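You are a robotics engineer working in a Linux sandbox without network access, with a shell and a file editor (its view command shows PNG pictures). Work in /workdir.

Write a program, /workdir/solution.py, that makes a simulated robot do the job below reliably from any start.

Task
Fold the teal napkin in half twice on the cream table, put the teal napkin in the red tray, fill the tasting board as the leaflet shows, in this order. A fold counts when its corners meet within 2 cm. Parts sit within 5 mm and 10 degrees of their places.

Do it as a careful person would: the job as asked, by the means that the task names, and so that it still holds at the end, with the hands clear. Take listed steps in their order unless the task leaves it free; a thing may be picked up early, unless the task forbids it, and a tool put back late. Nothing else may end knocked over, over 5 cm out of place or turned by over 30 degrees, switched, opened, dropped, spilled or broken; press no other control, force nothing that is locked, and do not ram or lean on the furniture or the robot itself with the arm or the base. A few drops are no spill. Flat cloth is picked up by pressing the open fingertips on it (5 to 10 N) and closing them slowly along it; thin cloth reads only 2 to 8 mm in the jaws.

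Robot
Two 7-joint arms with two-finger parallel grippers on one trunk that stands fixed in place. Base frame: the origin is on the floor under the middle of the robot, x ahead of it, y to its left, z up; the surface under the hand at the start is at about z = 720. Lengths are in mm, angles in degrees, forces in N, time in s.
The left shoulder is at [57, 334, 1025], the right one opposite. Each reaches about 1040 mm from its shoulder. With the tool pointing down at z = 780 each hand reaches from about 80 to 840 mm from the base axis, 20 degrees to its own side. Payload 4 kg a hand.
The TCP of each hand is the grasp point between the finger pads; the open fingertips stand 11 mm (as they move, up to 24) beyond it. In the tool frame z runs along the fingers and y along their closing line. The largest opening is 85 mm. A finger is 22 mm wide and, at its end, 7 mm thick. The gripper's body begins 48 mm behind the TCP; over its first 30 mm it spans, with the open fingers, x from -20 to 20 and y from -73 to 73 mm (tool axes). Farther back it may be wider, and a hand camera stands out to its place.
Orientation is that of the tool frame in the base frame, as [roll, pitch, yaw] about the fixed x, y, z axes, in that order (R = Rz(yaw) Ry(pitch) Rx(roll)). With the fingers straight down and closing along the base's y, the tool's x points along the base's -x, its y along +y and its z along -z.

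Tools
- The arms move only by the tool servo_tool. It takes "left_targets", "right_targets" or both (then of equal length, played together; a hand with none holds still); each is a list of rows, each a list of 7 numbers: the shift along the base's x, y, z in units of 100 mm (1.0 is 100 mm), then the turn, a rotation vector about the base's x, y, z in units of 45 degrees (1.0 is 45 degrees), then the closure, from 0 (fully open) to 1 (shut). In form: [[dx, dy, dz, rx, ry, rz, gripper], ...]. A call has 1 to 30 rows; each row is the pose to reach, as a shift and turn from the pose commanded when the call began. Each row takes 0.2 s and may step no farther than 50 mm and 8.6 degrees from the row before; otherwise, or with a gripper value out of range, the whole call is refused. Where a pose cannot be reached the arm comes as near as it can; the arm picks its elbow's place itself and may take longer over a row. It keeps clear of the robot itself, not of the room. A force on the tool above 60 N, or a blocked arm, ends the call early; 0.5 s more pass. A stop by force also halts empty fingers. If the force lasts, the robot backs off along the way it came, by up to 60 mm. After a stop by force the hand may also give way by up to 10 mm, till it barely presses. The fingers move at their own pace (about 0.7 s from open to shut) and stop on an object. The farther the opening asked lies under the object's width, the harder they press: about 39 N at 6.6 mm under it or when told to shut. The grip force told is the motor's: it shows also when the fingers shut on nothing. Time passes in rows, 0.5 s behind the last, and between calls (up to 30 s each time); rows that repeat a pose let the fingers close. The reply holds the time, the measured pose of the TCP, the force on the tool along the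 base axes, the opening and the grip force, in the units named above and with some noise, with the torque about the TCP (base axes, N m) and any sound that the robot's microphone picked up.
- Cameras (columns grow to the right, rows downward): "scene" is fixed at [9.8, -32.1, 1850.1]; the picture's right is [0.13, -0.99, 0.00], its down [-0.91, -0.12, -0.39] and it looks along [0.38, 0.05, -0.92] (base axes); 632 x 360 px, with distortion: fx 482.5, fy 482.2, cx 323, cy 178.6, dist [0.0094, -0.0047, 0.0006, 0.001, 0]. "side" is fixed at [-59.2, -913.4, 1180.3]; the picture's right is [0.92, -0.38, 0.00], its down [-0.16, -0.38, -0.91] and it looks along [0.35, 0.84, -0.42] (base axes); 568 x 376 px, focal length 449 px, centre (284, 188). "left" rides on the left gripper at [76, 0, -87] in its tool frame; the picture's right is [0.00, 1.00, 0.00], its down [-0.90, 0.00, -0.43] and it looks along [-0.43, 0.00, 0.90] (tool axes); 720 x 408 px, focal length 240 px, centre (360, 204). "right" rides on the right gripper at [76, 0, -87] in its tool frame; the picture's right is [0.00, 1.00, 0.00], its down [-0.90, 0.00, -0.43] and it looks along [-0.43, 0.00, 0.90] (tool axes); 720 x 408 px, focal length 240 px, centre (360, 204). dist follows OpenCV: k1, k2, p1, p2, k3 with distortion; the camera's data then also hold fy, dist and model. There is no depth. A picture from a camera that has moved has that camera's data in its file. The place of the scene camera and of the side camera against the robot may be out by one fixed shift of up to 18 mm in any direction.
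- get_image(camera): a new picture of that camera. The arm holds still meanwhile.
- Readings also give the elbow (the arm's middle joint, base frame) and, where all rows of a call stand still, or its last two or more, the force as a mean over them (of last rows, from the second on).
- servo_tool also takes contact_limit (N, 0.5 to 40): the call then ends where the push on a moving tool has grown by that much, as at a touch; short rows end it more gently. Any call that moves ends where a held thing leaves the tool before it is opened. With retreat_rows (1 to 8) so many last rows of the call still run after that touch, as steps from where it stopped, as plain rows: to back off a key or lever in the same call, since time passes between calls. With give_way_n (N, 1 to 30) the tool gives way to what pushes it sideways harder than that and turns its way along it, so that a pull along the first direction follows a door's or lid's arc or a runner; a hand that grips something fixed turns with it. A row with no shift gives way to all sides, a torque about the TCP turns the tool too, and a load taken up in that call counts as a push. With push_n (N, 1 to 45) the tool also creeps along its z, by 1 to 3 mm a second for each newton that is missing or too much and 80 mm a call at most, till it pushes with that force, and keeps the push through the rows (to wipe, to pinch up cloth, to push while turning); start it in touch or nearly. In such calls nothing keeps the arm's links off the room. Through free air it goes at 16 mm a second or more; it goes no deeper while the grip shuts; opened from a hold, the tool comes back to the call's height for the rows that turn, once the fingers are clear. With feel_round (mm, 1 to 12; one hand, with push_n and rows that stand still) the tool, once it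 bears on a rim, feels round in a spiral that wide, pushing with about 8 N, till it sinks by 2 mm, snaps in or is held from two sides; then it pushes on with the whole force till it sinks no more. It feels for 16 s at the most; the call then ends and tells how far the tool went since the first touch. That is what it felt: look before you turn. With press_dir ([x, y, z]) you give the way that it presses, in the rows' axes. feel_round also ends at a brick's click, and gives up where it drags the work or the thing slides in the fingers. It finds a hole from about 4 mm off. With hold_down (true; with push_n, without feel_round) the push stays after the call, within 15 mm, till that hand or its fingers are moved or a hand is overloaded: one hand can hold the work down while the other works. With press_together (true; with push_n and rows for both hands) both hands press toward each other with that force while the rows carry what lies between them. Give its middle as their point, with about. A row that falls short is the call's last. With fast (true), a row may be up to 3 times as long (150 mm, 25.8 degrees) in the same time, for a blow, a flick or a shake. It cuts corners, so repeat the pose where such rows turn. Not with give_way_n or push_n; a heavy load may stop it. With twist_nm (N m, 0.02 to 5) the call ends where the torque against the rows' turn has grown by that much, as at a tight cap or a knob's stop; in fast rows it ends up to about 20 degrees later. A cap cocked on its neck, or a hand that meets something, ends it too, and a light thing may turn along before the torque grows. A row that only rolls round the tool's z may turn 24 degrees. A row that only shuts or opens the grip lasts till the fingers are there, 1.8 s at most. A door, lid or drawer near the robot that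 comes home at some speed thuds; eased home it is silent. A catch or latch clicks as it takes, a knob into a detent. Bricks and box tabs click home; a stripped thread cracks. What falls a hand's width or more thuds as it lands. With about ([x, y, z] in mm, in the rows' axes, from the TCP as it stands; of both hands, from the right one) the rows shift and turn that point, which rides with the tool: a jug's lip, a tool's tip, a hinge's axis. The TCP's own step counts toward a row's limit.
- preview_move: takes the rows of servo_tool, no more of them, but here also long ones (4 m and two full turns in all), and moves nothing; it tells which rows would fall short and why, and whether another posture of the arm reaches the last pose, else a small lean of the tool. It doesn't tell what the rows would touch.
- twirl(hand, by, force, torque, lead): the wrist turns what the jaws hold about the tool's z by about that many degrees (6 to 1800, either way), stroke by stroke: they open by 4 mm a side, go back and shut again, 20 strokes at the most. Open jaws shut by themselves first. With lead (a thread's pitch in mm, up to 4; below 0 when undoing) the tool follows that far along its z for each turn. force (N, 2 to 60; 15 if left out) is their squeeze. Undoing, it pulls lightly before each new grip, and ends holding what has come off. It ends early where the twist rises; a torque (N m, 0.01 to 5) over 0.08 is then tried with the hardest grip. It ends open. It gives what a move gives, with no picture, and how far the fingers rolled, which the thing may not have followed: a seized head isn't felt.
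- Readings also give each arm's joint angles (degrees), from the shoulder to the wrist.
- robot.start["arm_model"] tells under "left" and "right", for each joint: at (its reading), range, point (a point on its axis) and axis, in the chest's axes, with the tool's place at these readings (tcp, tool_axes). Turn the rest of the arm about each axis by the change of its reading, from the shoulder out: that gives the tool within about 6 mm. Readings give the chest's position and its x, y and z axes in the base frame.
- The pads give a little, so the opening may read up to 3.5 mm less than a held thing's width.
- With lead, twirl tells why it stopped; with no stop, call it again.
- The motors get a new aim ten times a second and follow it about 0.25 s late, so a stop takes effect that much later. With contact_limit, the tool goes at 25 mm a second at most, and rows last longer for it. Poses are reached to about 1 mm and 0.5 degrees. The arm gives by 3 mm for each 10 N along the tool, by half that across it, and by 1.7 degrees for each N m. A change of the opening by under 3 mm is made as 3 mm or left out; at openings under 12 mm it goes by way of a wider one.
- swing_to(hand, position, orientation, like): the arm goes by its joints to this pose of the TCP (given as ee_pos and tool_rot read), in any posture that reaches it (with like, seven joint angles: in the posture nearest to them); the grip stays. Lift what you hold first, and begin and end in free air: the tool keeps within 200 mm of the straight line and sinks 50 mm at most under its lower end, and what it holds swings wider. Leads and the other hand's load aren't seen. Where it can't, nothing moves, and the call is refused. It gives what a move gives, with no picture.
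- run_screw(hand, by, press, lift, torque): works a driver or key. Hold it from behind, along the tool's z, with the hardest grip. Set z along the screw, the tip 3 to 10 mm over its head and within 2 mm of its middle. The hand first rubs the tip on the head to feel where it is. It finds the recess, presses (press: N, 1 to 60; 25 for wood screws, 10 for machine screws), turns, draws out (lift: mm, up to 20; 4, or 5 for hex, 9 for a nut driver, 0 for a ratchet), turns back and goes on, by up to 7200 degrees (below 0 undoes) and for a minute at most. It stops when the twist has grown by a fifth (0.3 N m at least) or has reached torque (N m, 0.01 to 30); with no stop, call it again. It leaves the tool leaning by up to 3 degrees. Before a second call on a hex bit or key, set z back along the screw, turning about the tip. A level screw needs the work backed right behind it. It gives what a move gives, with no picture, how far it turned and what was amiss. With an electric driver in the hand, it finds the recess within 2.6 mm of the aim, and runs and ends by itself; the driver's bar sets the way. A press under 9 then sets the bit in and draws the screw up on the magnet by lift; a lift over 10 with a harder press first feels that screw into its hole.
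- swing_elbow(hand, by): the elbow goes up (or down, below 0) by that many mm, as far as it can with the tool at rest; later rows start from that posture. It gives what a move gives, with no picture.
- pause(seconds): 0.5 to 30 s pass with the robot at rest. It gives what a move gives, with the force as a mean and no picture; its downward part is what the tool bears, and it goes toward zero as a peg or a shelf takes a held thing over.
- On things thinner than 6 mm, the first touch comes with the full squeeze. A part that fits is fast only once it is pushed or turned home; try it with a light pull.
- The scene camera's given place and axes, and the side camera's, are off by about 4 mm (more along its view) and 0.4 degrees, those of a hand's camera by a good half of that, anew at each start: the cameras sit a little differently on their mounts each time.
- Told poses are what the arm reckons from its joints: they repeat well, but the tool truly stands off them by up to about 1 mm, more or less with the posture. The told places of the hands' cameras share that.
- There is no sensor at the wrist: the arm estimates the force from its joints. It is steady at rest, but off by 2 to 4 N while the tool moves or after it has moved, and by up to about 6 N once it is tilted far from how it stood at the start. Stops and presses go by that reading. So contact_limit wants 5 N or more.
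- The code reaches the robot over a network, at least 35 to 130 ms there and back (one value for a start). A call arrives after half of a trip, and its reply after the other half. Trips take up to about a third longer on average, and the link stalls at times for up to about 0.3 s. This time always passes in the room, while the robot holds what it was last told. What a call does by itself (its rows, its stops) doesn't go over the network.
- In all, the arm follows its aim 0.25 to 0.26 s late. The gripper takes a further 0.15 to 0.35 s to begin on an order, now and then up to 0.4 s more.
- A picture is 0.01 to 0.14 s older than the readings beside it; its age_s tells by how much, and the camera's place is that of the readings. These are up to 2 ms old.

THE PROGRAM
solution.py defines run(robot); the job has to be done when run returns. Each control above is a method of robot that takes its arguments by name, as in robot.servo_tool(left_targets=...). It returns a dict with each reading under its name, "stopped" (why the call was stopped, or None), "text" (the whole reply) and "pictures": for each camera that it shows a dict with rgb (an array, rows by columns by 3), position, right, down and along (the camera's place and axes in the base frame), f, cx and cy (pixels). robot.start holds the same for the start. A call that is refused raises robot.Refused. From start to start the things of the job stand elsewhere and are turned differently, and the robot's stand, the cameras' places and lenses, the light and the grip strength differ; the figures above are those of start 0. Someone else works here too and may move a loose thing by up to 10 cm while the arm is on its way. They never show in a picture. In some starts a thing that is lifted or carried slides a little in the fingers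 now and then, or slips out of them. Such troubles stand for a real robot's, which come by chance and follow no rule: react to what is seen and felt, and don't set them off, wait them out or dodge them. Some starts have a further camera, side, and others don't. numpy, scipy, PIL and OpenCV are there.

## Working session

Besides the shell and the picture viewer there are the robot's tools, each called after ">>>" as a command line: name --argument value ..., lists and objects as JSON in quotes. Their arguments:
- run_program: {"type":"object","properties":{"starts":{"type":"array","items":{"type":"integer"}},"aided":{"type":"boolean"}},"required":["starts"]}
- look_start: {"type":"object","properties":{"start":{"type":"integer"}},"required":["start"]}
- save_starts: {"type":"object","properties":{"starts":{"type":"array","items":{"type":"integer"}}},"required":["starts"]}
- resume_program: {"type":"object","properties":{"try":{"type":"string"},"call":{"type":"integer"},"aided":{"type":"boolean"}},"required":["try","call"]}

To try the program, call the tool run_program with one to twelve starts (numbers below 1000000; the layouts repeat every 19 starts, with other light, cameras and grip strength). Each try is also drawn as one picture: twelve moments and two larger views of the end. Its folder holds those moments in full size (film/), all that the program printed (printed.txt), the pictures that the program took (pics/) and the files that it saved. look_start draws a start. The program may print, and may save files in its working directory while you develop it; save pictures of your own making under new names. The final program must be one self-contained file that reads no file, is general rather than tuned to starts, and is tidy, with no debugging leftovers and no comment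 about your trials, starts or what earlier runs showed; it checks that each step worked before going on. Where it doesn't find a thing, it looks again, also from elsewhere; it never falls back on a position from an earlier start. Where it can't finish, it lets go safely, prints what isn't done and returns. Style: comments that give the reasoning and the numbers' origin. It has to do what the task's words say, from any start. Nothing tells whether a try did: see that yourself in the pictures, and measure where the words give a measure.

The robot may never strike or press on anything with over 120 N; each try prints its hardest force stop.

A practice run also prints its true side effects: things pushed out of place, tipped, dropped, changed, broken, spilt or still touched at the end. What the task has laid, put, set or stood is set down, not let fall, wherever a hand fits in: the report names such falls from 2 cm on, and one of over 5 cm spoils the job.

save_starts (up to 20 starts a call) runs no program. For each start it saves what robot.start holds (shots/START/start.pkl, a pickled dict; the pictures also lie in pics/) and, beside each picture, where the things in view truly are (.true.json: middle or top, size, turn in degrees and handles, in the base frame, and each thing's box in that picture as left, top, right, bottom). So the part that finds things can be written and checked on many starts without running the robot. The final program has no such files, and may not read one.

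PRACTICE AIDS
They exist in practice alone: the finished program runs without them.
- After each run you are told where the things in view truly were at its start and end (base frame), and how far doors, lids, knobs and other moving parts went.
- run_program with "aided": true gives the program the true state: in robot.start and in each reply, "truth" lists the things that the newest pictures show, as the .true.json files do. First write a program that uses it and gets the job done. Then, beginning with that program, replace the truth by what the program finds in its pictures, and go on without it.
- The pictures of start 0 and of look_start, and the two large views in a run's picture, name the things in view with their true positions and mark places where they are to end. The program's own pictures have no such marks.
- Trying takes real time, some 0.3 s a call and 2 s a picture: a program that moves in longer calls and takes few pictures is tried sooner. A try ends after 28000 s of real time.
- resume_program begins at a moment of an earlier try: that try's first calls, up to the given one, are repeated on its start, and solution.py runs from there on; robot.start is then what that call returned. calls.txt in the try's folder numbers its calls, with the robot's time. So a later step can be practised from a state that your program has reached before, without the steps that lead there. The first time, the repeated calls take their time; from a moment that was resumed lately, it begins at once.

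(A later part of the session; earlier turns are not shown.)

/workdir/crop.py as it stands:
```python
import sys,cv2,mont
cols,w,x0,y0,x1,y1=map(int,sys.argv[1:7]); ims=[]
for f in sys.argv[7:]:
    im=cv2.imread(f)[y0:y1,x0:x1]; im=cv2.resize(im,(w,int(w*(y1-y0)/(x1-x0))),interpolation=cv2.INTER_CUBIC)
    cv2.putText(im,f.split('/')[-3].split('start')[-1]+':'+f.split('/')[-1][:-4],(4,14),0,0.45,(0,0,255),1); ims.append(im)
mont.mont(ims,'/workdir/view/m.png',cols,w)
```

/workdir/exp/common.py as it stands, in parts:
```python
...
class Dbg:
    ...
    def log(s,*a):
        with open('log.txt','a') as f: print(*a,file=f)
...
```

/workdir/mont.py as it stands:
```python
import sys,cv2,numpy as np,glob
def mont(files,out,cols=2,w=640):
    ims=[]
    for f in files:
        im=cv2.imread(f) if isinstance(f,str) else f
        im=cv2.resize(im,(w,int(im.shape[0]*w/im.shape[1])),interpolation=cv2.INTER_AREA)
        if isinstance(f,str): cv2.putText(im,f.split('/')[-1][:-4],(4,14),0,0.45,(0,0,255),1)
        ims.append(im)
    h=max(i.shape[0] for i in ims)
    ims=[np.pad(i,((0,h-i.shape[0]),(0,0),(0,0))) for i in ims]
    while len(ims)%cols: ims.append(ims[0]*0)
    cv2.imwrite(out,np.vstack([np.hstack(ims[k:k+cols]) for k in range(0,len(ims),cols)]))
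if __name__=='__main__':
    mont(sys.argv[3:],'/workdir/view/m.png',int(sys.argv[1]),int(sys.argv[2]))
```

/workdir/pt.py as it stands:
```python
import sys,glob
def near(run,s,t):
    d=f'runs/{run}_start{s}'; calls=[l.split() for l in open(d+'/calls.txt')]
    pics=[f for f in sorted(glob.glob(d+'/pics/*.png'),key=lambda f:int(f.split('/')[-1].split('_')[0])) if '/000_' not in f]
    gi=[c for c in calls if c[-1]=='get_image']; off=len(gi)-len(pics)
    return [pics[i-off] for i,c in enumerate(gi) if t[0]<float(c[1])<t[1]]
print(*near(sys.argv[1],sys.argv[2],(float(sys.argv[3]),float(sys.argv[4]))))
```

```bash
cd /workdir && for s in 1962 1963 1964 1965; do echo "== $s"; grep -E "STEP|DROP|STRAY|lay_out|SETB|GIVE|STOP|TEXT|UNWIND|TIPPED|slot" runs/073_start$s/log.txt | cut -c1-170 | awk '/^STEP/{s=$0;next}{if(s){print s;s=""}print}'; done
```

```text
== 1962
STEP number in hole 1 63.3
DROP number 0.3 [479. 316. 800.]
SETBACK drop
101.5 #54 STRAY number 290 fit 0.57 [458. 325. 728.] tilt 84 head 86 across -180 err [-0.  -3.6  3. ] true tilt 90 yaw 179.0
  lay_out merit 9.5 [0. 0.]
  lay_out ease 43.6 [332.44444444 -54.11111111] 210
UNWIND left [88.9, 46.5, 48.0, 102.5, -38.7, 47.5, -53.8]
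146.1 #75 STRAY number 290 fit 0.31 [327. -57. 726.] tilt 87 head -150 across -60 err [-0.   1.   1.4] true tilt 90 yaw -60.0
  slot [585.96106653 161.94935569 749.        ]
STEP strawberry taster 223.2
DROP strawberry [436. 258. 802.]
SETBACK drop
250.4 #137 TIPPED strawberry r 0.58 [471. 292. 747.] tilt 85 az 33 err [-1.4 -0.5  3.6] true tilt 82
SETBACK the strawberry was not where it had been
281.8 #162 TIPPED strawberry r 0.55 [470. 292. 746.] tilt 84 az 33 err [-2.2 -1.   2.1] true tilt 82
SETBACK the strawberry taster's top is not to be seen
313.9 #187 TIPPED strawberry r 0.55 [470. 292. 745.] tilt 84 az 33 err [-2.4 -1.   1.3] true tilt 82
SETBACK the strawberry was not where it had been
GIVEUP strawberry taster: the strawberry was not where it had been
STEP wafer in vanilla 352.4
TEXT 365.1 ['heard: thud[[231.0, 450.0, 1390.0], [69.0, -336.0, 1445.0]]']
DROP wafer 0.22 [454. 325. 830.]
SETBACK drop
387.7 #245 STRAY wafer 290 fit 3.06 [458. 304. 771.] tilt 77 head 100 across -164 err [  3.6 -23.4  16.5] true tilt 0 yaw -93.0
397.0 #251 STRAY wafer 440 fit 3.05 [457. 303. 771.] tilt 72 head 100 across -170 err [  2.9 -23.8  16.2] true tilt 0 yaw -93.0
406.1 #257 STRAY wafer 470 fit 2.77 [453. 327. 763.] tilt 3 head -43 across -150 err [-1.5 -0.   7.6] true tilt 0 yaw -93.0
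415.4 #263 STRAY wafer 500 fit 3.04 [453. 327. 763.] tilt 4 head -39 across 138 err [-1.3 -0.2  8.4] true tilt 0 yaw -93.0
425.2 #269 STRAY wafer 530 fit 1.30 [452. 327. 765.] tilt 1 head -7 across -150 err [-1.8  0.1  9.9] true tilt 0 yaw -93.0
GIVEUP wafer in vanilla: the dropped wafer is not to be seen
STEP wafer in strawberry 425.2
GIVEUP wafer in strawberry: its taster is not in the board
STEP spoon in hole 2 451.6
DROP spoon 0.73 [439. 326. 800.]
SETBACK drop
486.3 #313 STRAY spoon 290 fit 0.41 [468. 352. 725.] tilt 91 head 147 across -123 err [-1.6  0.9  1.5] true tilt 90 yaw 57.0
  lay_out merit 9.4 [-0.  0.]
SETBACK the fingers missed the part
520.8 #338 STRAY spoon 290 fit 0.40 [469. 351. 725.] tilt 91 head 147 across -122 err [-1.   0.5  1.6] true tilt 90 yaw 57.0
  lay_out merit 9.5 [-0.  0.]
SETBACK the fingers missed the part
554.5 #363 STRAY spoon 290 fit 0.46 [470. 351. 725.] tilt 89 head 147 across -124 err [-0.1  0.2  1.7] true tilt 90 yaw 57.0
  lay_out merit 9.5 [-0.  0.]
SETBACK the fingers missed the part
GIVEUP spoon in hole 2: the fingers missed the part
== 1963
STEP number in hole 1 63.3
DROP number 0.84 [427. 428. 801.]
SETBACK drop
102.8 #54 STRAY number 290 fit 0.30 [445. 495. 726.] tilt 89 head 139 across -131 err [2.  0.2 0.8] true tilt 90 yaw 49.0
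  slot [610.1319078  248.80754921 749.        ]
STEP chocolate taster 199.1
DROP chocolate [350. 275. 816.]
SETBACK drop
226.2 #129 TIPPED chocolate r 0.82 [381. 241. 764.] tilt 48 az -59 err [1.6 0.1 0.7] true tilt 50
STEP wafer in strawberry 302.2
TEXT 316.0 ['heard: thud[[190.0, 341.0, 1425.0], [67.0, -338.0, 1445.0]]']
DROP wafer 0.71 [405. 320. 820.]
SETBACK drop
338.9 #210 STRAY wafer 290 fit 0.43 [471. 309. 725.] tilt 90 head -178 across -88 err [0.9 0.7 0.2] true tilt 90 yaw -89.0
  lay_out merit 9.5 [-0. -0.]
  lay_out ease 42.0 [450.66666667 554.33333333] 120
370.2 #229 STRAY wafer 290 fit 0.39 [463. 556. 726.] tilt 89 head -60 across -150 err [1.4 0.4 1.2] true tilt 90 yaw 30.0
  lay_out merit 9.5 [ 0. -0.]
  lay_out ease 41.7 [450.66666667 554.33333333] 120
407.1 #249 STRAY wafer 290 fit 0.39 [455. 549. 725.] tilt 90 head -60 across 30 err [ 1.2 -0.3 -0. ] true tilt 90 yaw -150.0
  slot [586.94463894 448.42766129 749.        ]
STEP spoon in hole 2 488.4
DROP spoon 0.45 [466. 358. 800.]
SETBACK drop
524.8 #325 STRAY spoon 290 fit 0.47 [459. 378. 732.] tilt 78 head 137 across -127 err [ 1.  -0.2  0.4] true tilt 77 yaw -131.0
  lay_out merit 9.5 [-0.  0.]
  lay_out ease 42.8 [450.66666667 554.33333333] 120
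555.2 #344 STRAY spoon 290 fit 0.42 [445. 558. 724.] tilt 90 head 118 across -152 err [1.  1.7 0.6] true tilt 90 yaw -152.0
  slot [606.61671732 290.04593781 749.        ]
STOP servo_tool stopped in row 11 (left hand): the held thing left the tool; the commanded pose is now the measured one
TEXT 596.0 ['heard: thud[[255.0, 330.0, 1397.0], [67.0, -338.0, 1445.0]]']
SETBACK stopped in row 11 (left hand): the held thing left the tool; the commanded pose is now the measured one
617.8 #383 STRAY spoon 290 fit 0.48 [476. 334. 723.] tilt 90 head 156 across -114 err [-0.4  1.7  0.1] true tilt 90 yaw -114.0
  lay_out merit 9.4 [-0.  0.]
  lay_out ease 42.6 [450.66666667 554.33333333] 120
649.1 #402 STRAY spoon 290 fit 0.47 [449. 558. 723.] tilt 91 head 120 across -150 err [1.3 1.2 0.3] true tilt 90 yaw -150.0
  slot [606.90250935 289.8734767  749.        ]
STEP spoon in hole 4 722.7
SETBACK the arm fell short of its aim
SETBACK the arm fell short of its aim
SETBACK the arm fell short of its aim
SETBACK the arm fell short of its aim
GIVEUP spoon in hole 4: the arm fell short of its aim
== 1964
STEP number in hole 1 53.7
DROP number 0.65 [444. 369. 800.]
SETBACK drop
94.8 #54 STRAY number 290 fit 1.60 [411. 376. 743.] tilt 95 head 152 across -116 err [ 2.6 -1.8 -2.4] true tilt 90 yaw -116.0
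  lay_out merit 9.5 [-0.  0.]
  lay_out ease 41.7 [449.77777778 506.77777778] 120
125.4 #73 STRAY number 290 fit 0.27 [446. 510. 726.] tilt 88 head 119 across -150 err [-0.7 -1.6  1.6] true tilt 90 yaw -150.0
  slot [577.39942203 161.88737073 749.        ]
STEP vanilla taster 177.5
STOP servo_tool stopped in row 11 (left hand): the force on the tool passed its limit at 61 N (the readings are from after the stop); the commanded pose is now the measur
DROP vanilla [484. 402. 798.]
SETBACK drop
TEXT 197.1 ['heard: thud[[239.0, 118.0, 1341.0], [67.0, -343.0, 1445.0]]']
205.8 #120 TIPPED vanilla r 0.41 [568. 384. 783.] tilt 90 az -179 err [ 535.1 -181.8  760.2] true tilt 82
SETBACK the vanilla taster's top is not to be seen
232.3 #141 TIPPED vanilla r 0.46 [572. 391. 744.] tilt 87 az 177 err [ 538.6 -175.6  720.6] true tilt 82
SETBACK the vanilla was not where it had been
257.6 #162 TIPPED vanilla r 0.34 [563. 304. 783.] tilt 89 az 178 err [ 530.4 -262.6  759.7] true tilt 82
SETBACK the vanilla was not where it had been
GIVEUP vanilla taster: the vanilla was not where it had been
STEP chocolate taster 294.3
SETBACK the fingers missed the part
310.4 #202 TIPPED chocolate r 0.70 [504. 316. 756.] tilt 1 az 79 err [-1.3 -1.7  0.7] true tilt 0
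STEP wafer in vanilla 340.1
GIVEUP wafer in vanilla: its taster is not in the board
STEP wafer in chocolate 361.1
TEXT 374.9 ['heard: thud[[228.0, 184.0, 1382.0], [67.0, -343.0, 1445.0]]']
DROP wafer 0.26 [470. 116. 820.]
SETBACK drop
398.3 #270 STRAY wafer 290 fit 0.69 [475. 107. 755.] tilt 1 head 94 across -9 err [-0.8 -1.1  0. ] true tilt 0 yaw -110.0
STEP spoon in hole 2 423.1
TEXT 436.9 ['heard: thud[[231.0, 301.0, 1408.0], [67.0, -343.0, 1445.0]]']
DROP spoon 0.63 [483. 368. 840.]
SETBACK drop
459.1 #312 STRAY spoon 290 fit 0.77 [460. 331. 747.] tilt 90 head -113 across -23 err [-2.4 -3.6  0.2] true tilt 85 yaw -111.0
  lay_out merit 9.4 [-0. -0.]
  lay_out ease 39.2 [329.77777778  66.77777778] 210
490.9 #331 STRAY spoon 290 fit 0.40 [335.  58. 724.] tilt 90 head -147 across -57 err [-1.8 -0.8  1.2] true tilt 90 yaw 123.0
UNWIND left [97.3, 17.3, 57.0, 119.3, -18.7, 52.4, -29.9]
  slot [576.55898926 202.05919642 749.        ]
SETBACK the hole for the spoon is not to be seen
== 1965
STEP number in hole 1 63.0
TEXT 77.5 ['heard: thud[[208.0, 287.0, 1416.0], [69.0, -339.0, 1445.0]]']
DROP number 0.3 [431. 309. 800.]
SETBACK drop
100.9 #54 STRAY number 290 fit 0.47 [428. 308. 765.] tilt 1 head 63 across -91 err [-0.1  0.5  0.7] true tilt 0 yaw -89.0
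STEP strawberry taster 145.0
DROP strawberry [302. 253. 816.]
SETBACK drop
171.1 #100 TIPPED strawberry r 0.75 [308. 243. 775.] tilt 1 az -30 err [ 0.8 -0.  -0.2] true tilt 0
STEP wafer in vanilla 218.4
TEXT 234.0 ['heard: thud[[163.0, 294.0, 1431.0], [68.0, -339.0, 1445.0]]']
DROP wafer 0.46 [383. 286. 830.]
SETBACK drop
257.1 #166 STRAY wafer 290 fit 0.46 [391. 278. 757.] tilt 1 head 113 across 150 err [ 0.7 -0.1  2.4] true tilt 0 yaw -90.0
STEP spoon in hole 3 342.9
SETBACK the rack was not where it had been
SETBACK the rack was not where it had been
SETBACK the rack was not where it had been
SETBACK the rack was not where it had been
GIVEUP spoon in hole 3: the rack was not where it had been
STEP spoon in hole 4 402.9
SETBACK the rack was not where it had been
SETBACK the rack was not where it had been
SETBACK the rack was not where it had been
SETBACK the rack was not where it had been
GIVEUP spoon in hole 4: the rack was not where it had been
```

```bash
cd /workdir && for s in 1966 1967 1969 1970 1971 1972; do echo "== $s"; grep -E "STEP|DROP|STRAY|lay_out|SETB|GIVE|STOP|UNWIND|TIPPED|slot|short" runs/073_start$s/log.txt | cut -c1-150 | awk '/^STEP/{s=$0;next}{if(s){print s;s=""}print}' | uniq | head -48; done
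```

```text
== 1966
STEP number in hole 1 62.6
DROP number 0.62 [543. 442. 799.]
SETBACK drop
104.2 #54 STRAY number 290 fit 2.36 [545. 411. 731.] tilt 86 head -81 across 20 err [-3.6 -0.5  5.8] true tilt 90 yaw -163.0
  lay_out merit -12.5 [  6. -36.]
SETBACK the fingers missed the part
144.7 #79 STRAY number 290 fit 2.28 [561. 387. 761.] tilt 158 head -98 across 0 err [ 12.3 -24.3  36. ] true tilt 90 yaw -163.0
153.0 #85 STRAY number 290 fit 2.64 [549. 375. 722.] tilt 32 head 26 across 154 err [  0.1 -35.6  -3.4] true tilt 90 yaw -163.0
162.8 #91 STRAY number 470 fit 2.19 [553. 382. 723.] tilt 18 head -27 across -158 err [  3.7 -28.8  -1.6] true tilt 90 yaw -163.0
172.0 #97 STRAY number 290 fit 1.84 [561. 383. 758.] tilt 167 head -114 across -1 err [ 12.1 -27.9  33. ] true tilt 90 yaw -163.0
  lay_out merit 8.5 [-0. -0.]
SETBACK the fingers missed the part
213.2 #122 STRAY number 290 fit 2.17 [552. 381. 730.] tilt 27 head -9 across 22 err [  2.6 -30.4   4.8] true tilt 90 yaw -163.0
SETBACK the fingers missed the part
GIVEUP number in hole 1: the fingers missed the part
STEP chocolate taster 266.0
DROP chocolate [574. 226. 803.]
SETBACK drop
292.0 #173 TIPPED chocolate r 0.70 [564. 222. 751.] tilt 3 az -66 err [-0.5 -0.4 -3.6] true tilt 0
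STEP wafer in strawberry 342.3
DROP wafer 0.68 [505. 316. 820.]
SETBACK drop
378.5 #241 STRAY wafer 290 fit 0.49 [504. 315. 777.] tilt 1 head -118 across -171 err [ 0.2 -0.2  2.4] true tilt 0 yaw -87.0
STEP spoon in hole 3 444.4
DROP spoon 0.63 [547. 283. 799.]
SETBACK drop
480.3 #316 STRAY spoon 290 fit 0.45 [520. 287. 743.] tilt 90 head 166 across 76 err [-0.3 -0.4  0.4] true tilt 90 yaw -104.0
  lay_out merit 9.4 [-0.  0.]
  lay_out ease 43.6 [470.22222222 559.66666667] 120
513.1 #335 STRAY spoon 290 fit 0.53 [468. 562. 724.] tilt 90 head 120 across -150 err [-0.1  0.5  0.7] true tilt 90 yaw -150.0
  slot [698.15918118 241.19221328 749.        ]
== 1967
STEP number in hole 1 53.5
DROP number 0.91 [517. 384. 800.]
SETBACK drop
93.3 #54 STRAY number 290 fit 1.02 [456. 369. 744.] tilt 91 head -177 across -87 err [ 1.7  0.7 -0.9] true tilt 90 yaw -86.0
  lay_out merit 9.5 [-0. -0.]
  lay_out ease 44.3 [511.11111111 501.        ] 120
127.1 #73 STRAY number 290 fit 0.21 [509. 506. 726.] tilt 87 head 120 across -149 err [ 1.2 -0.2  2.4] true tilt 90 yaw -150.0
  slot [679.56019712  58.8309841  749.        ]
STEP vanilla taster 179.1
DROP vanilla [467. 382. 816.]
SETBACK drop
206.6 #120 TIPPED vanilla r 0.64 [467. 354. 767.] tilt 27 az -117 err [-0.6 -0.2  1.1] true tilt 30
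STEP chocolate taster 277.6
SETBACK the chocolate was not where it had been
289.5 #182 TIPPED chocolate r 0.72 [574.  85. 753.] tilt 3 az -126 err [ 0.9  0.5 -2.1] true tilt 0
STEP wafer in chocolate 359.4
DROP wafer 0.42 [536. 176. 821.]
SETBACK drop
394.1 #266 STRAY wafer 290 fit 0.36 [540. 184. 740.] tilt 62 head 175 across -95 err [ 1.2 -0.8  0.4] true tilt 61 yaw -77.0
  lay_out merit 9.5 [-0.  0.]
  lay_out ease 43.9 [511.11111111 501.        ] 120
424.1 #285 STRAY wafer 290 fit 0.62 [507. 493. 725.] tilt 90 head -61 across -151 err [ 0.2 -0.6 -0.1] true tilt 90 yaw -151.0
  lay_out merit 9.5 [ 0. -0.]
  lay_out ease 43.4 [551.11111111 501.        ] 120
460.9 #305 STRAY wafer 290 fit 0.61 [551. 492. 725.] tilt 90 head -60 across -150 err [0.7 0.3 0. ] true tilt 90 yaw 30.0
SETBACK the rack was not where it had been
488.1 #326 STRAY wafer 290 fit 0.49 [550. 493. 725.] tilt 90 head -60 across 30 err [ 0.4  0.9 -0.1] true tilt 90 yaw 30.0
SETBACK the rack was not where it had been
516.3 #347 STRAY wafer 290 fit 0.52 [551. 492. 725.] tilt 90 head -60 across 30 err [ 0.5  0.4 -0.1] true tilt 90 yaw 30.0
SETBACK the rack was not where it had been
GIVEUP wafer in chocolate: the rack was not where it had been
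STEP spoon in hole 3 543.8
DROP spoon 0.46 [554. 228. 800.]
SETBACK drop
581.1 #393 STRAY spoon 290 fit 0.46 [555. 255. 735.] tilt 76 head 149 across -119 err [-0.3  0.   1. ] true tilt 75 yaw -119.0
  lay_out merit 9.5 [-0.  0.]
  lay_out ease 43.4 [551.11111111 501.        ] 120
611.2 #412 STRAY spoon 290 fit 0.29 [558. 509. 724.] tilt 91 head 115 across -154 err [-0.4  0.3  0.7] true tilt 90 yaw -154.0
  slot [671.94599163 138.99180952 749.        ]
SETBACK the fingers missed the part
652.1 #439 STRAY spoon 290 fit 0.46 [558. 508. 725.] tilt 89 head 115 across -155 err [ 0.2 -0.5  1.7] true tilt 90 yaw -154.0
  slot [672.11712132 138.95887877 749.        ]
SETBACK the fingers missed the part
693.6 #466 STRAY spoon 290 fit 0.39 [558. 510. 724.] tilt 91 head 115 across -155 err [-0.1  0.5  0.9] true tilt 90 yaw -154.0
  slot [671.91712132 139.04776766 749.        ]
SETBACK the fingers missed the part
GIVEUP spoon in hole 3: the fingers missed the part
== 1969
STEP number in hole 1 63.9
DROP number 0.54 [406. 416. 800.]
SETBACK drop
104.4 #54 STRAY number 290 fit 0.55 [406. 413. 738.] tilt 70 head 165 across -105 err [ 2.  -0.4  0.7] true tilt 73 yaw -103.0
  lay_out merit 9.5 [-0.  0.]
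  lay_out ease 39.1 [360.         556.11111111] 120
135.5 #73 STRAY number 290 fit 0.62 [358. 560. 726.] tilt 87 head 118 across -151 err [ 0.2 -1.3  2.1] true tilt 90 yaw -151.0
  slot [552.39717559 175.5568373  749.        ]
STEP chocolate taster 230.9
DROP chocolate [316. 238. 817.]
SETBACK drop
260.2 #148 TIPPED chocolate r 0.82 [328. 234. 775.] tilt 3 az -87 err [ 0.5  0.5 -0.4] true tilt 0
STEP wafer in strawberry 312.7
DROP wafer 0.83 [340. 323. 820.]
SETBACK drop
350.2 #216 STRAY wafer 290 fit 1.48 [336. 292. 747.] tilt 92 head 16 across 106 err [ 1.6 -0.3  2.2] true tilt 90 yaw 107.0
  lay_out merit -9.1 [-36.  -2.]
  lay_out ease 44.2 [440.         556.11111111] 120
385.3 #235 STRAY wafer 290 fit 0.53 [449. 551. 725.] tilt 90 head -61 across -151 err [ 0.6 -0.7 -0.1] true tilt 90 yaw -151.0
  lay_out merit 9.5 [ 0. -0.]
  lay_out ease 40.5 [400.         556.11111111] 120
422.3 #255 STRAY wafer 290 fit 0.61 [403. 551. 725.] tilt 90 head -60 across 30 err [-0.  -0.8 -0. ] true tilt 90 yaw 30.0
  lay_out merit 9.5 [ 0. -0.]
  lay_out ease 40.5 [400.         556.11111111] 120
460.5 #275 STRAY wafer 290 fit 0.71 [403. 552. 725.] tilt 90 head -60 across 30 err [-0.1 -0.3 -0.1] true tilt 90 yaw -150.0
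  lay_out merit 9.5 [ 0. -0.]
  lay_out ease 40.5 [400.         556.11111111] 120
498.2 #295 STRAY wafer 290 fit 0.73 [402. 551. 725.] tilt 90 head -60 across 30 err [ 0.3 -0.1 -0.1] true tilt 90 yaw 30.0
  lay_out merit 9.5 [ 0. -0.]
  lay_out ease 40.5 [400.         556.11111111] 120
SETBACK the dropped wafer could not be stood up
555.0 #330 STRAY wafer 290 fit 0.71 [402. 551. 725.] tilt 90 head -60 across 30 err [ 0.2 -0.1 -0.1] true tilt 90 yaw -150.0
  lay_out merit 9.5 [ 0. -0.]
  lay_out ease 40.5 [400.         556.11111111] 120
592.6 #350 STRAY wafer 290 fit 0.71 [402. 551. 725.] tilt 90 head -60 across -149 err [-0.1  0.2 -0.1] true tilt 90 yaw 30.0
  lay_out merit 9.5 [ 0. -0.]
  lay_out ease 40.5 [400.         556.11111111] 120
631.1 #370 STRAY wafer 290 fit 0.76 [401. 552. 725.] tilt 90 head 120 across -150 err [-0.6 -0.5 -0.2] true tilt 90 yaw -150.0
SETBACK the rack was not where it had been
661.0 #391 STRAY wafer 290 fit 0.76 [402. 552. 725.] tilt 90 head -60 across 30 err [ 0.1 -1.1 -0.1] true tilt 90 yaw -150.0
  lay_out merit 9.5 [ 0. -0.]
  lay_out ease 40.5 [480.         556.11111111] 150
697.4 #411 STRAY wafer 290 fit 0.93 [485. 552. 725.] tilt 90 head -30 across 60 err [-0.3 -0.7 -0.1] true tilt 90 yaw 60.0
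  lay_out merit 9.5 [ 0. -0.]
  lay_out ease 40.5 [400.         556.11111111] 120
737.7 #432 STRAY wafer 290 fit 0.91 [402. 552. 725.] tilt 90 head -59 across 31 err [ 0.3 -0.3 -0.1] true tilt 90 yaw -150.0
  lay_out merit 9.5 [ 0. -0.]
  lay_out ease 40.5 [400.         556.11111111] 120
== 1970
STEP number in hole 1 62.6
DROP number 0.61 [411. 327. 799.]
SETBACK drop
102.0 #54 STRAY number 290 fit 0.93 [382. 335. 746.] tilt 87 head 171 across -101 err [ 4.6 -0.6  2.1] true tilt 90 yaw -99.0
  lay_out merit 9.5 [-0.  0.]
  lay_out ease 43.7 [521.77777778 453.        ] 120
131.5 #73 STRAY number 290 fit 0.31 [519. 458. 727.] tilt 87 head 119 across -150 err [ 1.4 -0.9  2.7] true tilt 90 yaw -150.0
  slot [541.36384563  63.69863972 749.        ]
SETBACK the hole for the number is not to be seen
STEP vanilla taster 198.5
DROP vanilla [422. 359. 803.]
SETBACK drop
225.3 #131 TIPPED vanilla r 0.75 [452. 429. 747.] tilt 90 az 67 err [3.1 4.9 2.9] true tilt 118
SETBACK the arm fell short of its aim
STOP servo_tool stopped in row 3 (left hand): it sank and bears again, or is held from two sides; the commanded pose is now the measured one
SETBACK the vanilla taster would not go into its well
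UNWIND left [148.0, -62.5, 127.4, 71.8, 38.0, 111.5, -15.2]
300.6 #171 TIPPED vanilla r 0.84 [410. 435. 744.] tilt 80 az 178 err [-0.1  0.5  0.3] true tilt 82
TEXT 308.3 ['left hand out of reach, approached as far as the arm can: row 9 (row 9: joint 4, 7 at its end (1 is at the shoulder); short by 33.0 mm an
TEXT 311.4 ['left hand out of reach, approached as far as the arm can: row 2 (row 2: joint 4, 7 at its end (1 is at the shoulder); short by 31.0 mm an
SETBACK the arm fell short of its aim
GIVEUP vanilla taster: the arm fell short of its aim
STEP strawberry taster 311.4
STOP servo_tool stopped in row 3 (left hand): it sank and bears again, or is held from two sides; the commanded pose is now the measured one
STEP wafer in vanilla 372.1
GIVEUP wafer in vanilla: its taster is not in the board
STEP wafer in strawberry 372.1
TEXT 374.8 ['left hand out of reach, approached as far as the arm can: row 6 (row 6: joint 6, 7 at its end (1 is at the shoulder); short by 38.0 mm an
TEXT 377.6 ['left hand out of reach, approached as far as the arm can: row 2 (row 2: joint 6, 7 at its end (1 is at the shoulder); short by 39.0 mm an
SETBACK the arm fell short of its aim
TEXT 380.8 ['left hand out of reach, approached as far as the arm can: row 2 (row 2: joint 6, 7 at its end (1 is at the shoulder); short by 36.0 mm an
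TEXT 384.1 ['left hand out of reach, approached as far as the arm can: row 2 (row 2: joint 6, 7 at its end (1 is at the shoulder); short by 36.0 mm an
TEXT 385.1 ['left hand out of reach, approached as far as the arm can: row 1 (row 1: joint 6, 7 at its end (1 is at the shoulder); short by 13.0 mm an
TEXT 387.6 ['left hand out of reach, approached as far as the arm can: row 1 (row 1: joint 6, 7 at its end (1 is at the shoulder); short by 7.0 mm and
TEXT 400.5 ['left hand out of reach, approached as far as the arm can: row 12 (row 12: joint 6, 7 at its end (1 is at the shoulder); short by 16.0 mm 
TEXT 403.3 ['left hand out of reach, approached as far as the arm can: row 2 (row 2: joint 6, 7 at its end (1 is at the shoulder); short by 16.0 mm an
SETBACK the arm fell short of its aim
TEXT 406.5 ['left hand out of reach, approached as far as the arm can: row 2 (row 2: joint 6, 7 at its end (1 is at the shoulder); short by 36.0 mm an
TEXT 409.8 ['left hand out of reach, approached as far as the arm can: row 2 (row 2: joint 6, 7 at its end (1 is at the shoulder); short by 36.0 mm an
TEXT 410.7 ['left hand out of reach, approached as far as the arm can: row 1 (row 1: joint 6, 7 at its end (1 is at the shoulder); short by 13.0 mm an
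TEXT 413.3 ['left hand out of reach, approached as far as the arm can: row 1 (row 1: joint 6, 7 at its end (1 is at the shoulder); short by 7.0 mm and
TEXT 426.1 ['left hand out of reach, approached as far as the arm can: row 12 (row 12: joint 6, 7 at its end (1 is at the shoulder); short by 16.0 mm 
TEXT 429.0 ['left hand out of reach, approached as far as the arm can: row 2 (row 2: joint 6, 7 at its end (1 is at the shoulder); short by 17.0 mm an
SETBACK the arm fell short of its aim
TEXT 432.2 ['left hand out of reach, approached as far as the arm can: row 2 (row 2: joint 6, 7 at its end (1 is at the shoulder); short by 36.0 mm an
TEXT 435.5 ['left hand out of reach, approached as far as the arm can: row 2 (row 2: joint 6, 7 at its end (1 is at the shoulder); short by 35.0 mm an
TEXT 436.4 ['left hand out of reach, approached as far as the arm can: row 1 (row 1: joint 6, 7 at its end (1 is at the shoulder); short by 13.0 mm an
TEXT 439.0 ['left hand out of reach, approached as far as the arm can: row 1 (row 1: joint 6, 7 at its end (1 is at the shoulder); short by 8.0 mm and
== 1971
STEP number in hole 1 55.1
DROP number 0.61 [376. 343. 800.]
SETBACK drop
95.0 #54 STRAY number 290 fit 0.00 [1175. -180. 2268.] tilt 66 head 100 across 42 err [ 800.1 -522.5 1483.5] true tilt 0 yaw -90.0
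STOP servo_tool stopped in row 18 (left hand): the force on the tool passed its limit at 60 N (the readings are from after the stop); the commanded po
STOP servo_tool stopped in row 4 (left hand): the force on the tool passed its limit at 60 N (the readings are from after the stop); the commanded pos
STOP servo_tool stopped in row 4 (left hand): the force on the tool passed its limit at 65 N (the readings are from after the stop); the commanded pos
104.5 STRAY none 290
STOP servo_tool stopped in row 4 (left hand): the force on the tool passed its limit at 65 N (the readings are from after the stop); the commanded pos
STOP servo_tool stopped in row 4 (left hand): the force on the tool passed its limit at 60 N (the readings are from after the stop); the commanded pos
STOP servo_tool stopped in row 3 (left hand): the force on the tool passed its limit at 60 N (the readings are from after the stop); the commanded pos
109.4 STRAY none 470
STOP servo_tool stopped in row 4 (left hand): the force on the tool passed its limit at 70 N (the readings are from after the stop); the commanded pos
STOP servo_tool stopped in row 4 (left hand): the force on the tool passed its limit at 60 N (the readings are from after the stop); the commanded pos
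STOP servo_tool stopped in row 3 (left hand): the arm was blocked (hand on something outside); the commanded pose is now the measured one
115.0 STRAY none 500
STOP servo_tool stopped in row 5 (left hand): the force on the tool passed its limit at 60 N (the readings are from after the stop); the commanded pos
STOP servo_tool stopped in row 4 (left hand): the force on the tool passed its limit at 60 N (the readings are from after the stop); the commanded pos
120.0 STRAY none 530
GIVEUP number in hole 1: the dropped number is not to be seen
STEP vanilla taster 120.0
SETBACK the arm fell short of its aim
139.3 #88 TIPPED vanilla r 0.51 [530. 313. 742.] tilt 71 az 164 err [ 63.6 -60.   -9.9] true tilt 0
SETBACK the vanilla taster does not sit in its well
179.7 #121 TIPPED vanilla r 0.63 [336. 315. 763.] tilt 42 az 6 err [-0.2  0.3 -0.3] true tilt 45
UNWIND left [-102.4, -17.1, -104.4, 113.5, -18.1, 63.2, 5.6]
SETBACK stopped in row 3 (left hand): the force on the tool changed by as much as was asked; the commanded pose now lies on the row's line, as far alo
243.2 #159 TIPPED vanilla r 0.59 [318. 456. 755.] tilt 7 az 48 err [-1.2 -1.2  0.2] true tilt 0
STEP strawberry taster 276.3
DROP strawberry [280. 222. 816.]
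SETBACK drop
304.8 #200 TIPPED strawberry r 0.38 [210. 233. 746.] tilt 19 az -44 err [-8.1 -1.7 -2.3] true tilt 118
GIVEUP strawberry taster: the strawberry is not to be seen
STEP wafer in vanilla 343.7
DROP wafer 0.75 [348. 302. 820.]
SETBACK drop
383.3 #254 STRAY wafer 290 fit 0.40 [374. 291. 781.] tilt 1 head 138 across 146 err [-0.7  0.3  6.3] true tilt 0 yaw -89.0
STEP wafer in strawberry 408.8
GIVEUP wafer in strawberry: its taster is not in the board
STEP spoon in hole 2 430.9
DROP spoon 0.28 [432. 251. 800.]
SETBACK drop
467.5 #313 STRAY spoon 290 fit 0.44 [410. 257. 735.] tilt 75 head 167 across -110 err [-0.1  1.2  2.3] true tilt 76 yaw -103.0
  lay_out merit 9.5 [-0.  0.]
  lay_out ease 41.1 [440.88888889 425.        ] 90
499.1 #332 STRAY spoon 290 fit 0.51 [441. 430. 724.] tilt 89 head 90 across 180 err [-0.5  1.1  0.7] true tilt 90 yaw -180.0
  slot [544.06739148 152.87378424 749.        ]
== 1972
STEP number in hole 1 54.6
DROP number 0.75 [385. 323. 800.]
SETBACK drop
92.9 #54 STRAY number 290 fit 0.72 [381. 375. 726.] tilt 89 head -171 across -81 err [ 3.5 -0.   0.5] true tilt 90 yaw -81.0
  lay_out merit 9.5 [-0. -0.]
  lay_out ease 38.1 [398.66666667 453.88888889] 120
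123.8 #73 STRAY number 290 fit 0.25 [395. 460. 727.] tilt 88 head 120 across -150 err [0.2 0.2 2.7] true tilt 90 yaw -150.0
  slot [529.62910765  49.80970891 749.        ]
STEP chocolate taster 213.6
DROP chocolate [391. 140. 803.]
SETBACK drop
242.0 #148 TIPPED chocolate r 0.66 [409. 137. 772.] tilt 11 az 95 err [-0.4 -0.2 17.5] true tilt 0
UNWIND left [90.1, 26.4, 74.0, 122.5, -32.1, 54.3, 2.5]
STEP wafer in strawberry 306.6
DROP wafer 0.81 [342. 222. 820.]
SETBACK drop
342.1 #218 STRAY wafer 290 fit 0.65 [368. 208. 780.] tilt 1 head 144 across 90 err [-0.5 -0.5  4.7] true tilt 0 yaw -95.0
STEP spoon in hole 2 384.8
DROP spoon 0.57 [403. 264. 800.]
SETBACK drop
420.1 #277 STRAY spoon 290 fit 0.45 [374. 270. 744.] tilt 91 head 162 across 72 err [ 0.6 -0.8  1.5] true tilt 90 yaw -108.0
  lay_out merit 9.4 [-0.  0.]
  lay_out ease 43.8 [518.66666667 453.88888889] 120
454.3 #296 STRAY spoon 290 fit 0.50 [514. 458. 724.] tilt 90 head 119 across -151 err [-0.7  0.3  1.2] true tilt 90 yaw -150.0
  slot [530.25784041  89.21272928 749.        ]
```

```bash
cd /workdir && grep -A8 "STEP spoon in hole 3" runs/073_start1965/log.txt | cut -c1-140; grep "found rack" runs/073_start19{65,67,69}/log.txt | awk '{printf "%s ",$4}'; echo; grep -h "found rack" runs/07[13]_start19*/log.txt runs/06[48]_start*/log.txt| awk '{print $3}' | sort | uniq -c | awk '{printf "%s:%s ",$2,$1}'; echo; grep -A12 "STEP spoon in hole 4" runs/073_start1963/log.txt | cut -c1-250; grep -B1 -A1 "gripped" runs/073_start1962/log.txt | tail -12 | cut -c1-170;  grep -B1 -A1 "gripped" runs/073_start1967/log.txt | tail -26 | cut -c1-170; python3 mont.py 2 720 $(python3 pt.py 073 1965 343 358) $(python3 pt.py 073 1967 461 470)
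```

```text
STEP spoon in hole 3 342.9
  found rack 0.54 [535. 250.] err [1.7 1.9] -0.9
SETBACK the rack was not where it had been
   345.2 LOST true [362 277 726] tilt 3 yaw -90.0 w 28.1 0.1 F [-2. -1. -2.]
  found rack 0.95 [533. 248.] err [0.3 0.1] 0.2
  found board 0.81 [333. 225.] err [1.5 0.4] 0.4
  found board 2.00 [331. 225.] err [0.1 0.1] 0.4
  found rack 0.38 [534. 249.] err [1.2 1.4] 0.4
SETBACK the rack was not where it had been
0.91 0.98 0.96 0.78 0.96 0.82 0.82 0.84 0.54 0.95 0.38 0.95 0.52 0.95 0.44 0.56 0.95 0.48 0.95 0.48 0.95 0.47 0.99 0.96 0.99 0.96 0.97 0.96 0.93 0.99 0.32 1.00 0.32 1.00 0.32 1.01 1.01 1.01 1.01 1.00 1.01 1.01 1.01 0.98 0.87 0.94 0.97 0.94 0.89 0.84 0.98 0.99 0.57 0.99 0.56 0.82 0.99 0.98 0.93 0.97 0.83 0.94 0.84 0.97 0.82 
0.24:1 0.31:1 0.32:4 0.38:1 0.44:1 0.47:1 0.48:2 0.52:1 0.54:1 0.56:2 0.57:1 0.68:2 0.71:1 0.75:1 0.77:1 0.78:1 0.80:1 0.81:3 0.82:5 0.83:4 0.84:8 0.85:4 0.86:4 0.87:12 0.88:12 0.89:6 0.90:9 0.91:8 0.92:14 0.93:20 0.94:21 0.95:38 0.96:49 0.97:45 0.98:49 0.99:33 1.00:56 1.01:52 
STEP spoon in hole 4 722.7
  found rack 0.93 [599. 370.] err [1.1 1.3] -0.1
725.1 #450 AIM spoon [1.1 1.3]
   729.8 gripped foot [599.  370.3 727. ] true [599 369 727] tilt 0 yaw -83.0 w 2.9 27.9 F [0. 0. 0.]
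   734.1 foot [-0.1 -7.2] w 3.9 foot [512.6 181.4 800.4] true [511 181 778] tilt 1 yaw -89.0 w 2.9 28.0 F [ 1. -1. -1.]
  hole [-1.3 -0.3  0. ] 0.48
SETBACK the arm fell short of its aim
   737.1 recover true [415 225 739] tilt 5 yaw -89.0 w 3.2 28.0 F [ 2.  1. 31.]
  found board 0.87 [384. 326.] err [2.9 1.7] 0.7
  found board 1.00 [381. 324.] err [0.  0.2] 0.7
   749.9 foot [0.2 3. ] w 3.9 foot [512.8 184.2 800.4] true [512 192 779] tilt 2 yaw -89.0 w 2.9 28.0 F [ 1. -1.  1.]
  hole [-0.1  0.1  0. ] 0.48
SETBACK the arm fell short of its aim
--
559.1 #364 AIM spoon [-0.1  0.2]
   564.0 gripped foot [506.5 326.9 724. ] true [470 351 719] tilt 90 yaw 57.0 w 0.0 35.8 F [ 0. -1.  1.]
SETBACK the fingers missed the part
--
570.4 #371 AIM spoon [-1.3  1.4]
   575.0 gripped foot [591.3 243.3 727. ] true [591 241 727] tilt 0 yaw -95.0 w 2.7 40.1 F [-0. -2.  1.]
   578.6 foot [-0.3 -2.6] w 4.2 foot [509.6 179.4 800. ] true [510 177 800] tilt 0 yaw -89.0 w 2.7 40.0 F [-0. -1.  2.]
--
590.5 #387 AIM spoon [-0.2  0.3]
   595.2 gripped foot [594.1 282.3 727. ] true [594 282 727] tilt 0 yaw -93.0 w 2.7 39.5 F [-0. -1.  1.]
   599.2 foot [-0.3 -0.2] w 4.2 foot [509.2 129.9 799.8] true [509 130 800] tilt 0 yaw -89.0 w 2.7 39.9 F [-1. -2.  1.]
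   529.9 gripped foot [676.2  97.8 727. ] true [676  99 727] tilt 0 yaw -85.0 w 2.9 27.4 F [ 1. -2.  1.]
   534.2 foot [-0.4  0.8] w 4.5 foot [600.  311.3 799.2] true [600 312 800] tilt 0 yaw -89.0 w 2.9 27.9 F [1. 3. 0.]
--
546.2 #367 AIM spoon [ 0.2 -0.5]
   550.8 gripped foot [671.8 138.4 727. ] true [672 139 727] tilt 0 yaw -86.0 w 2.9 27.7 F [1. 1. 2.]
   554.5 foot [-0.8 -0.2] w 4.5 foot [593.1 211.6 799.4] true [592 212 799] tilt 0 yaw -89.0 w 2.9 27.3 F [-0.  1.  0.]
--
585.8 #394 AIM spoon [-0.3  0. ]
   590.9 gripped foot [591.  232.5 724.1] true [554 254 719] tilt 76 yaw -119.0 w 6.0 31.4 F [-1.  2.  3.]
  lay_out ease 43.4 [551.11111111 501.        ] 120
--
620.2 #415 AIM spoon [-0.4  0.3]
   625.4 gripped foot [576.8 469.7 723. ] true [558 509 719] tilt 90 yaw -154.0 w 0.0 24.5 F [-1.  5.  2.]
SETBACK the fingers missed the part
--
660.7 #442 AIM spoon [ 0.2 -0.5]
   666.1 gripped foot [577.1 468.7 723. ] true [558 509 719] tilt 90 yaw -154.0 w 0.0 26.3 F [-2.  2.  1.]
SETBACK the fingers missed the part
--
702.5 #469 AIM spoon [-0.1  0.5]
   707.9 gripped foot [576.5 469.6 723. ] true [558 509 719] tilt 90 yaw -154.0 w 0.0 26.8 F [-2.  2.  1.]
SETBACK the fingers missed the part
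--
714.6 #476 AIM spoon [ 0.3 -1.1]
   720.0 gripped foot [668.9 177.9 727. ] true [668 178 727] tilt 0 yaw -86.0 w 2.9 27.6 F [-0.  0.  3.]
   723.4 foot [-0.5 -0.2] w 4.4 foot [593.6 131.5 799.9] true [593 132 800] tilt 0 yaw -89.0 w 2.9 27.2 F [1. 1. 2.]
```

View /workdir/view/m.png

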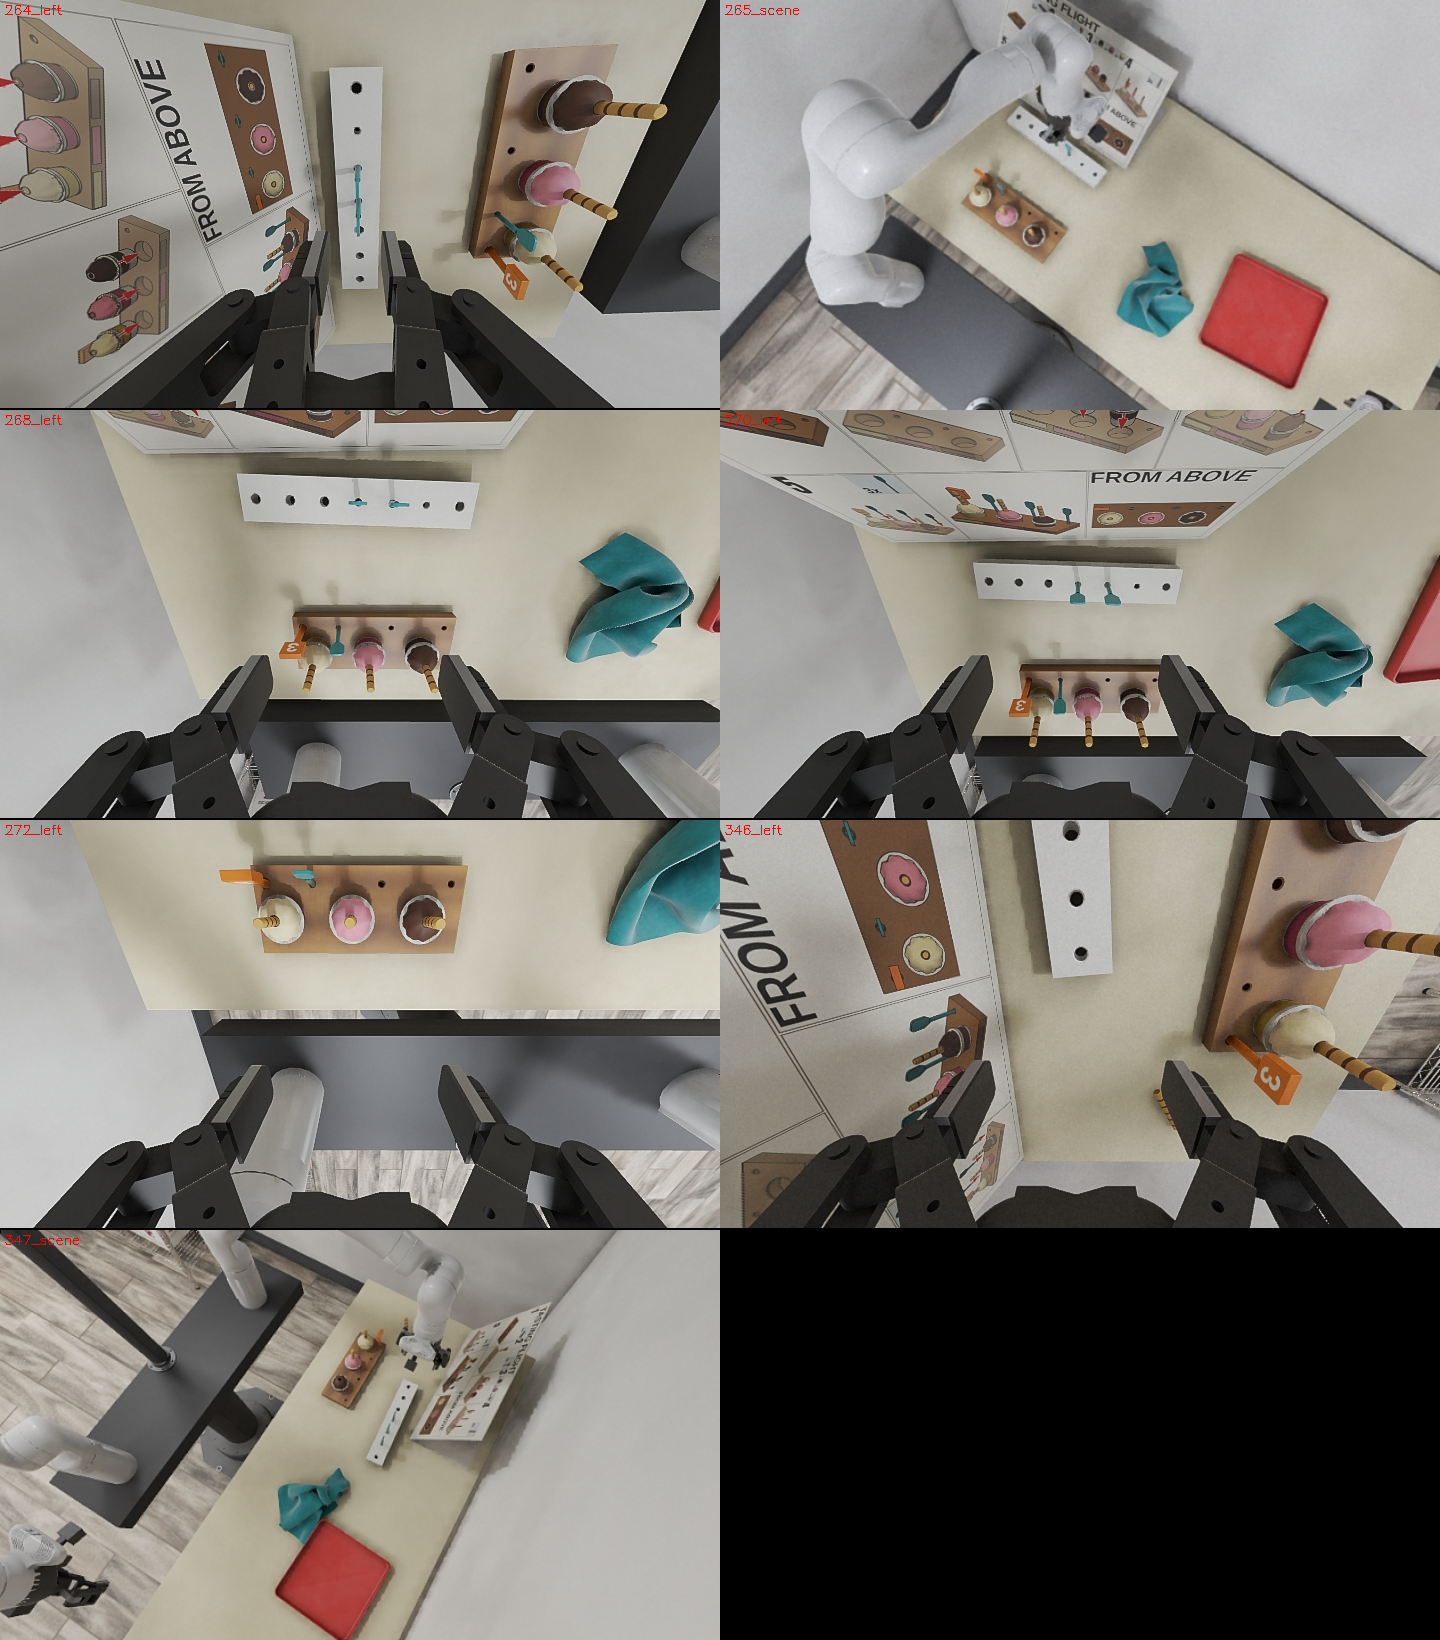

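```bash
cd /workdir && python3 - <<'E'
import glob,re,numpy as np
n=0;S=set()
for f in sorted(glob.glob('runs/0[5-7]*_start*/log.txt')):
    L=open(f).read()
    for st in L.split('STEP ')[1:]:
        h=st.split('\n')[0]; S.add(f); n+=1; pre=st.split('DROP')[0]
        out=[]
        for m in re.finditer(r'([\d.]+) (foot|above) .*?foot \[ *([-\d.]+) +([-\d.]+) +([-\d.]+) *\].*?true \[ *(-?\d+) +(-?\d+) +(-?\d+)\] tilt (\d+)',pre):
            e=np.array(m.groups()[2:5],float); t=np.array(m.groups()[5:8],float)
            if m.group(2)=='foot' and (abs(t[2]-e[2])>3 or int(m.group(9))>5): out.append((m.group(1),(t-e).round().tolist(),m.group(9)))
        sl='left the tool' in pre or 'slipped' in pre
        if out or sl: print(f[5:19],h,out[:2],'SLIP' if sl else '')
print(n,len(S))
E
grep -h "released" runs/07[13]*/log.txt | wc -l; python3 crop.py 4 400 280 40 440 200 $(python3 pt.py 073 1963 360 408) >/dev/null; python3 pt.py 073 1963 360 408
```

```text
068_start3851/ wafer in chocolate 711.2 [] SLIP
068_start3853/ spoon in hole 2 648.9 [] SLIP
068_start3856/ spoon in hole 3 664.0 [] SLIP
068_start3859/ spoon in hole 4 776.2 [] SLIP
071_start1950/ vanilla taster 130.4 [] SLIP
071_start1952/ number in hole 1 52.3 [('65.6', [-0.0, -3.0, -4.0], '1')] 
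071_start1954/ number in hole 1 53.9 [('67.9', [-0.0, -3.0, -8.0], '2')] 
071_start1954/ spoon in hole 4 710.5 [('721.3', [1.0, -2.0, -22.0], '0'), ('737.2', [-0.0, 9.0, -22.0], '3')] 
071_start1955/ chocolate taster 185.4 [] SLIP
071_start1959/ strawberry taster 157.9 [] SLIP
071_start1959/ wafer in strawberry 299.1 [] SLIP
071_start1959/ spoon in hole 2 389.4 [('583.8', [0.0, -11.0, -7.0], '0')] SLIP
073_start1963/ spoon in hole 4 722.7 [('734.1', [-2.0, -0.0, -22.0], '1'), ('749.9', [-1.0, 8.0, -21.0], '2')] 
371 42
237
runs/073_start1963/pics/257_left.png runs/073_start1963/pics/259_left.png runs/073_start1963/pics/261_left.png runs/073_start1963/pics/264_left.png runs/073_start1963/pics/279_left.png runs/073_start1963/pics/281_left.png runs/073_start1963/pics/283_left.png runs/073_start1963/pics/285_left.png
```

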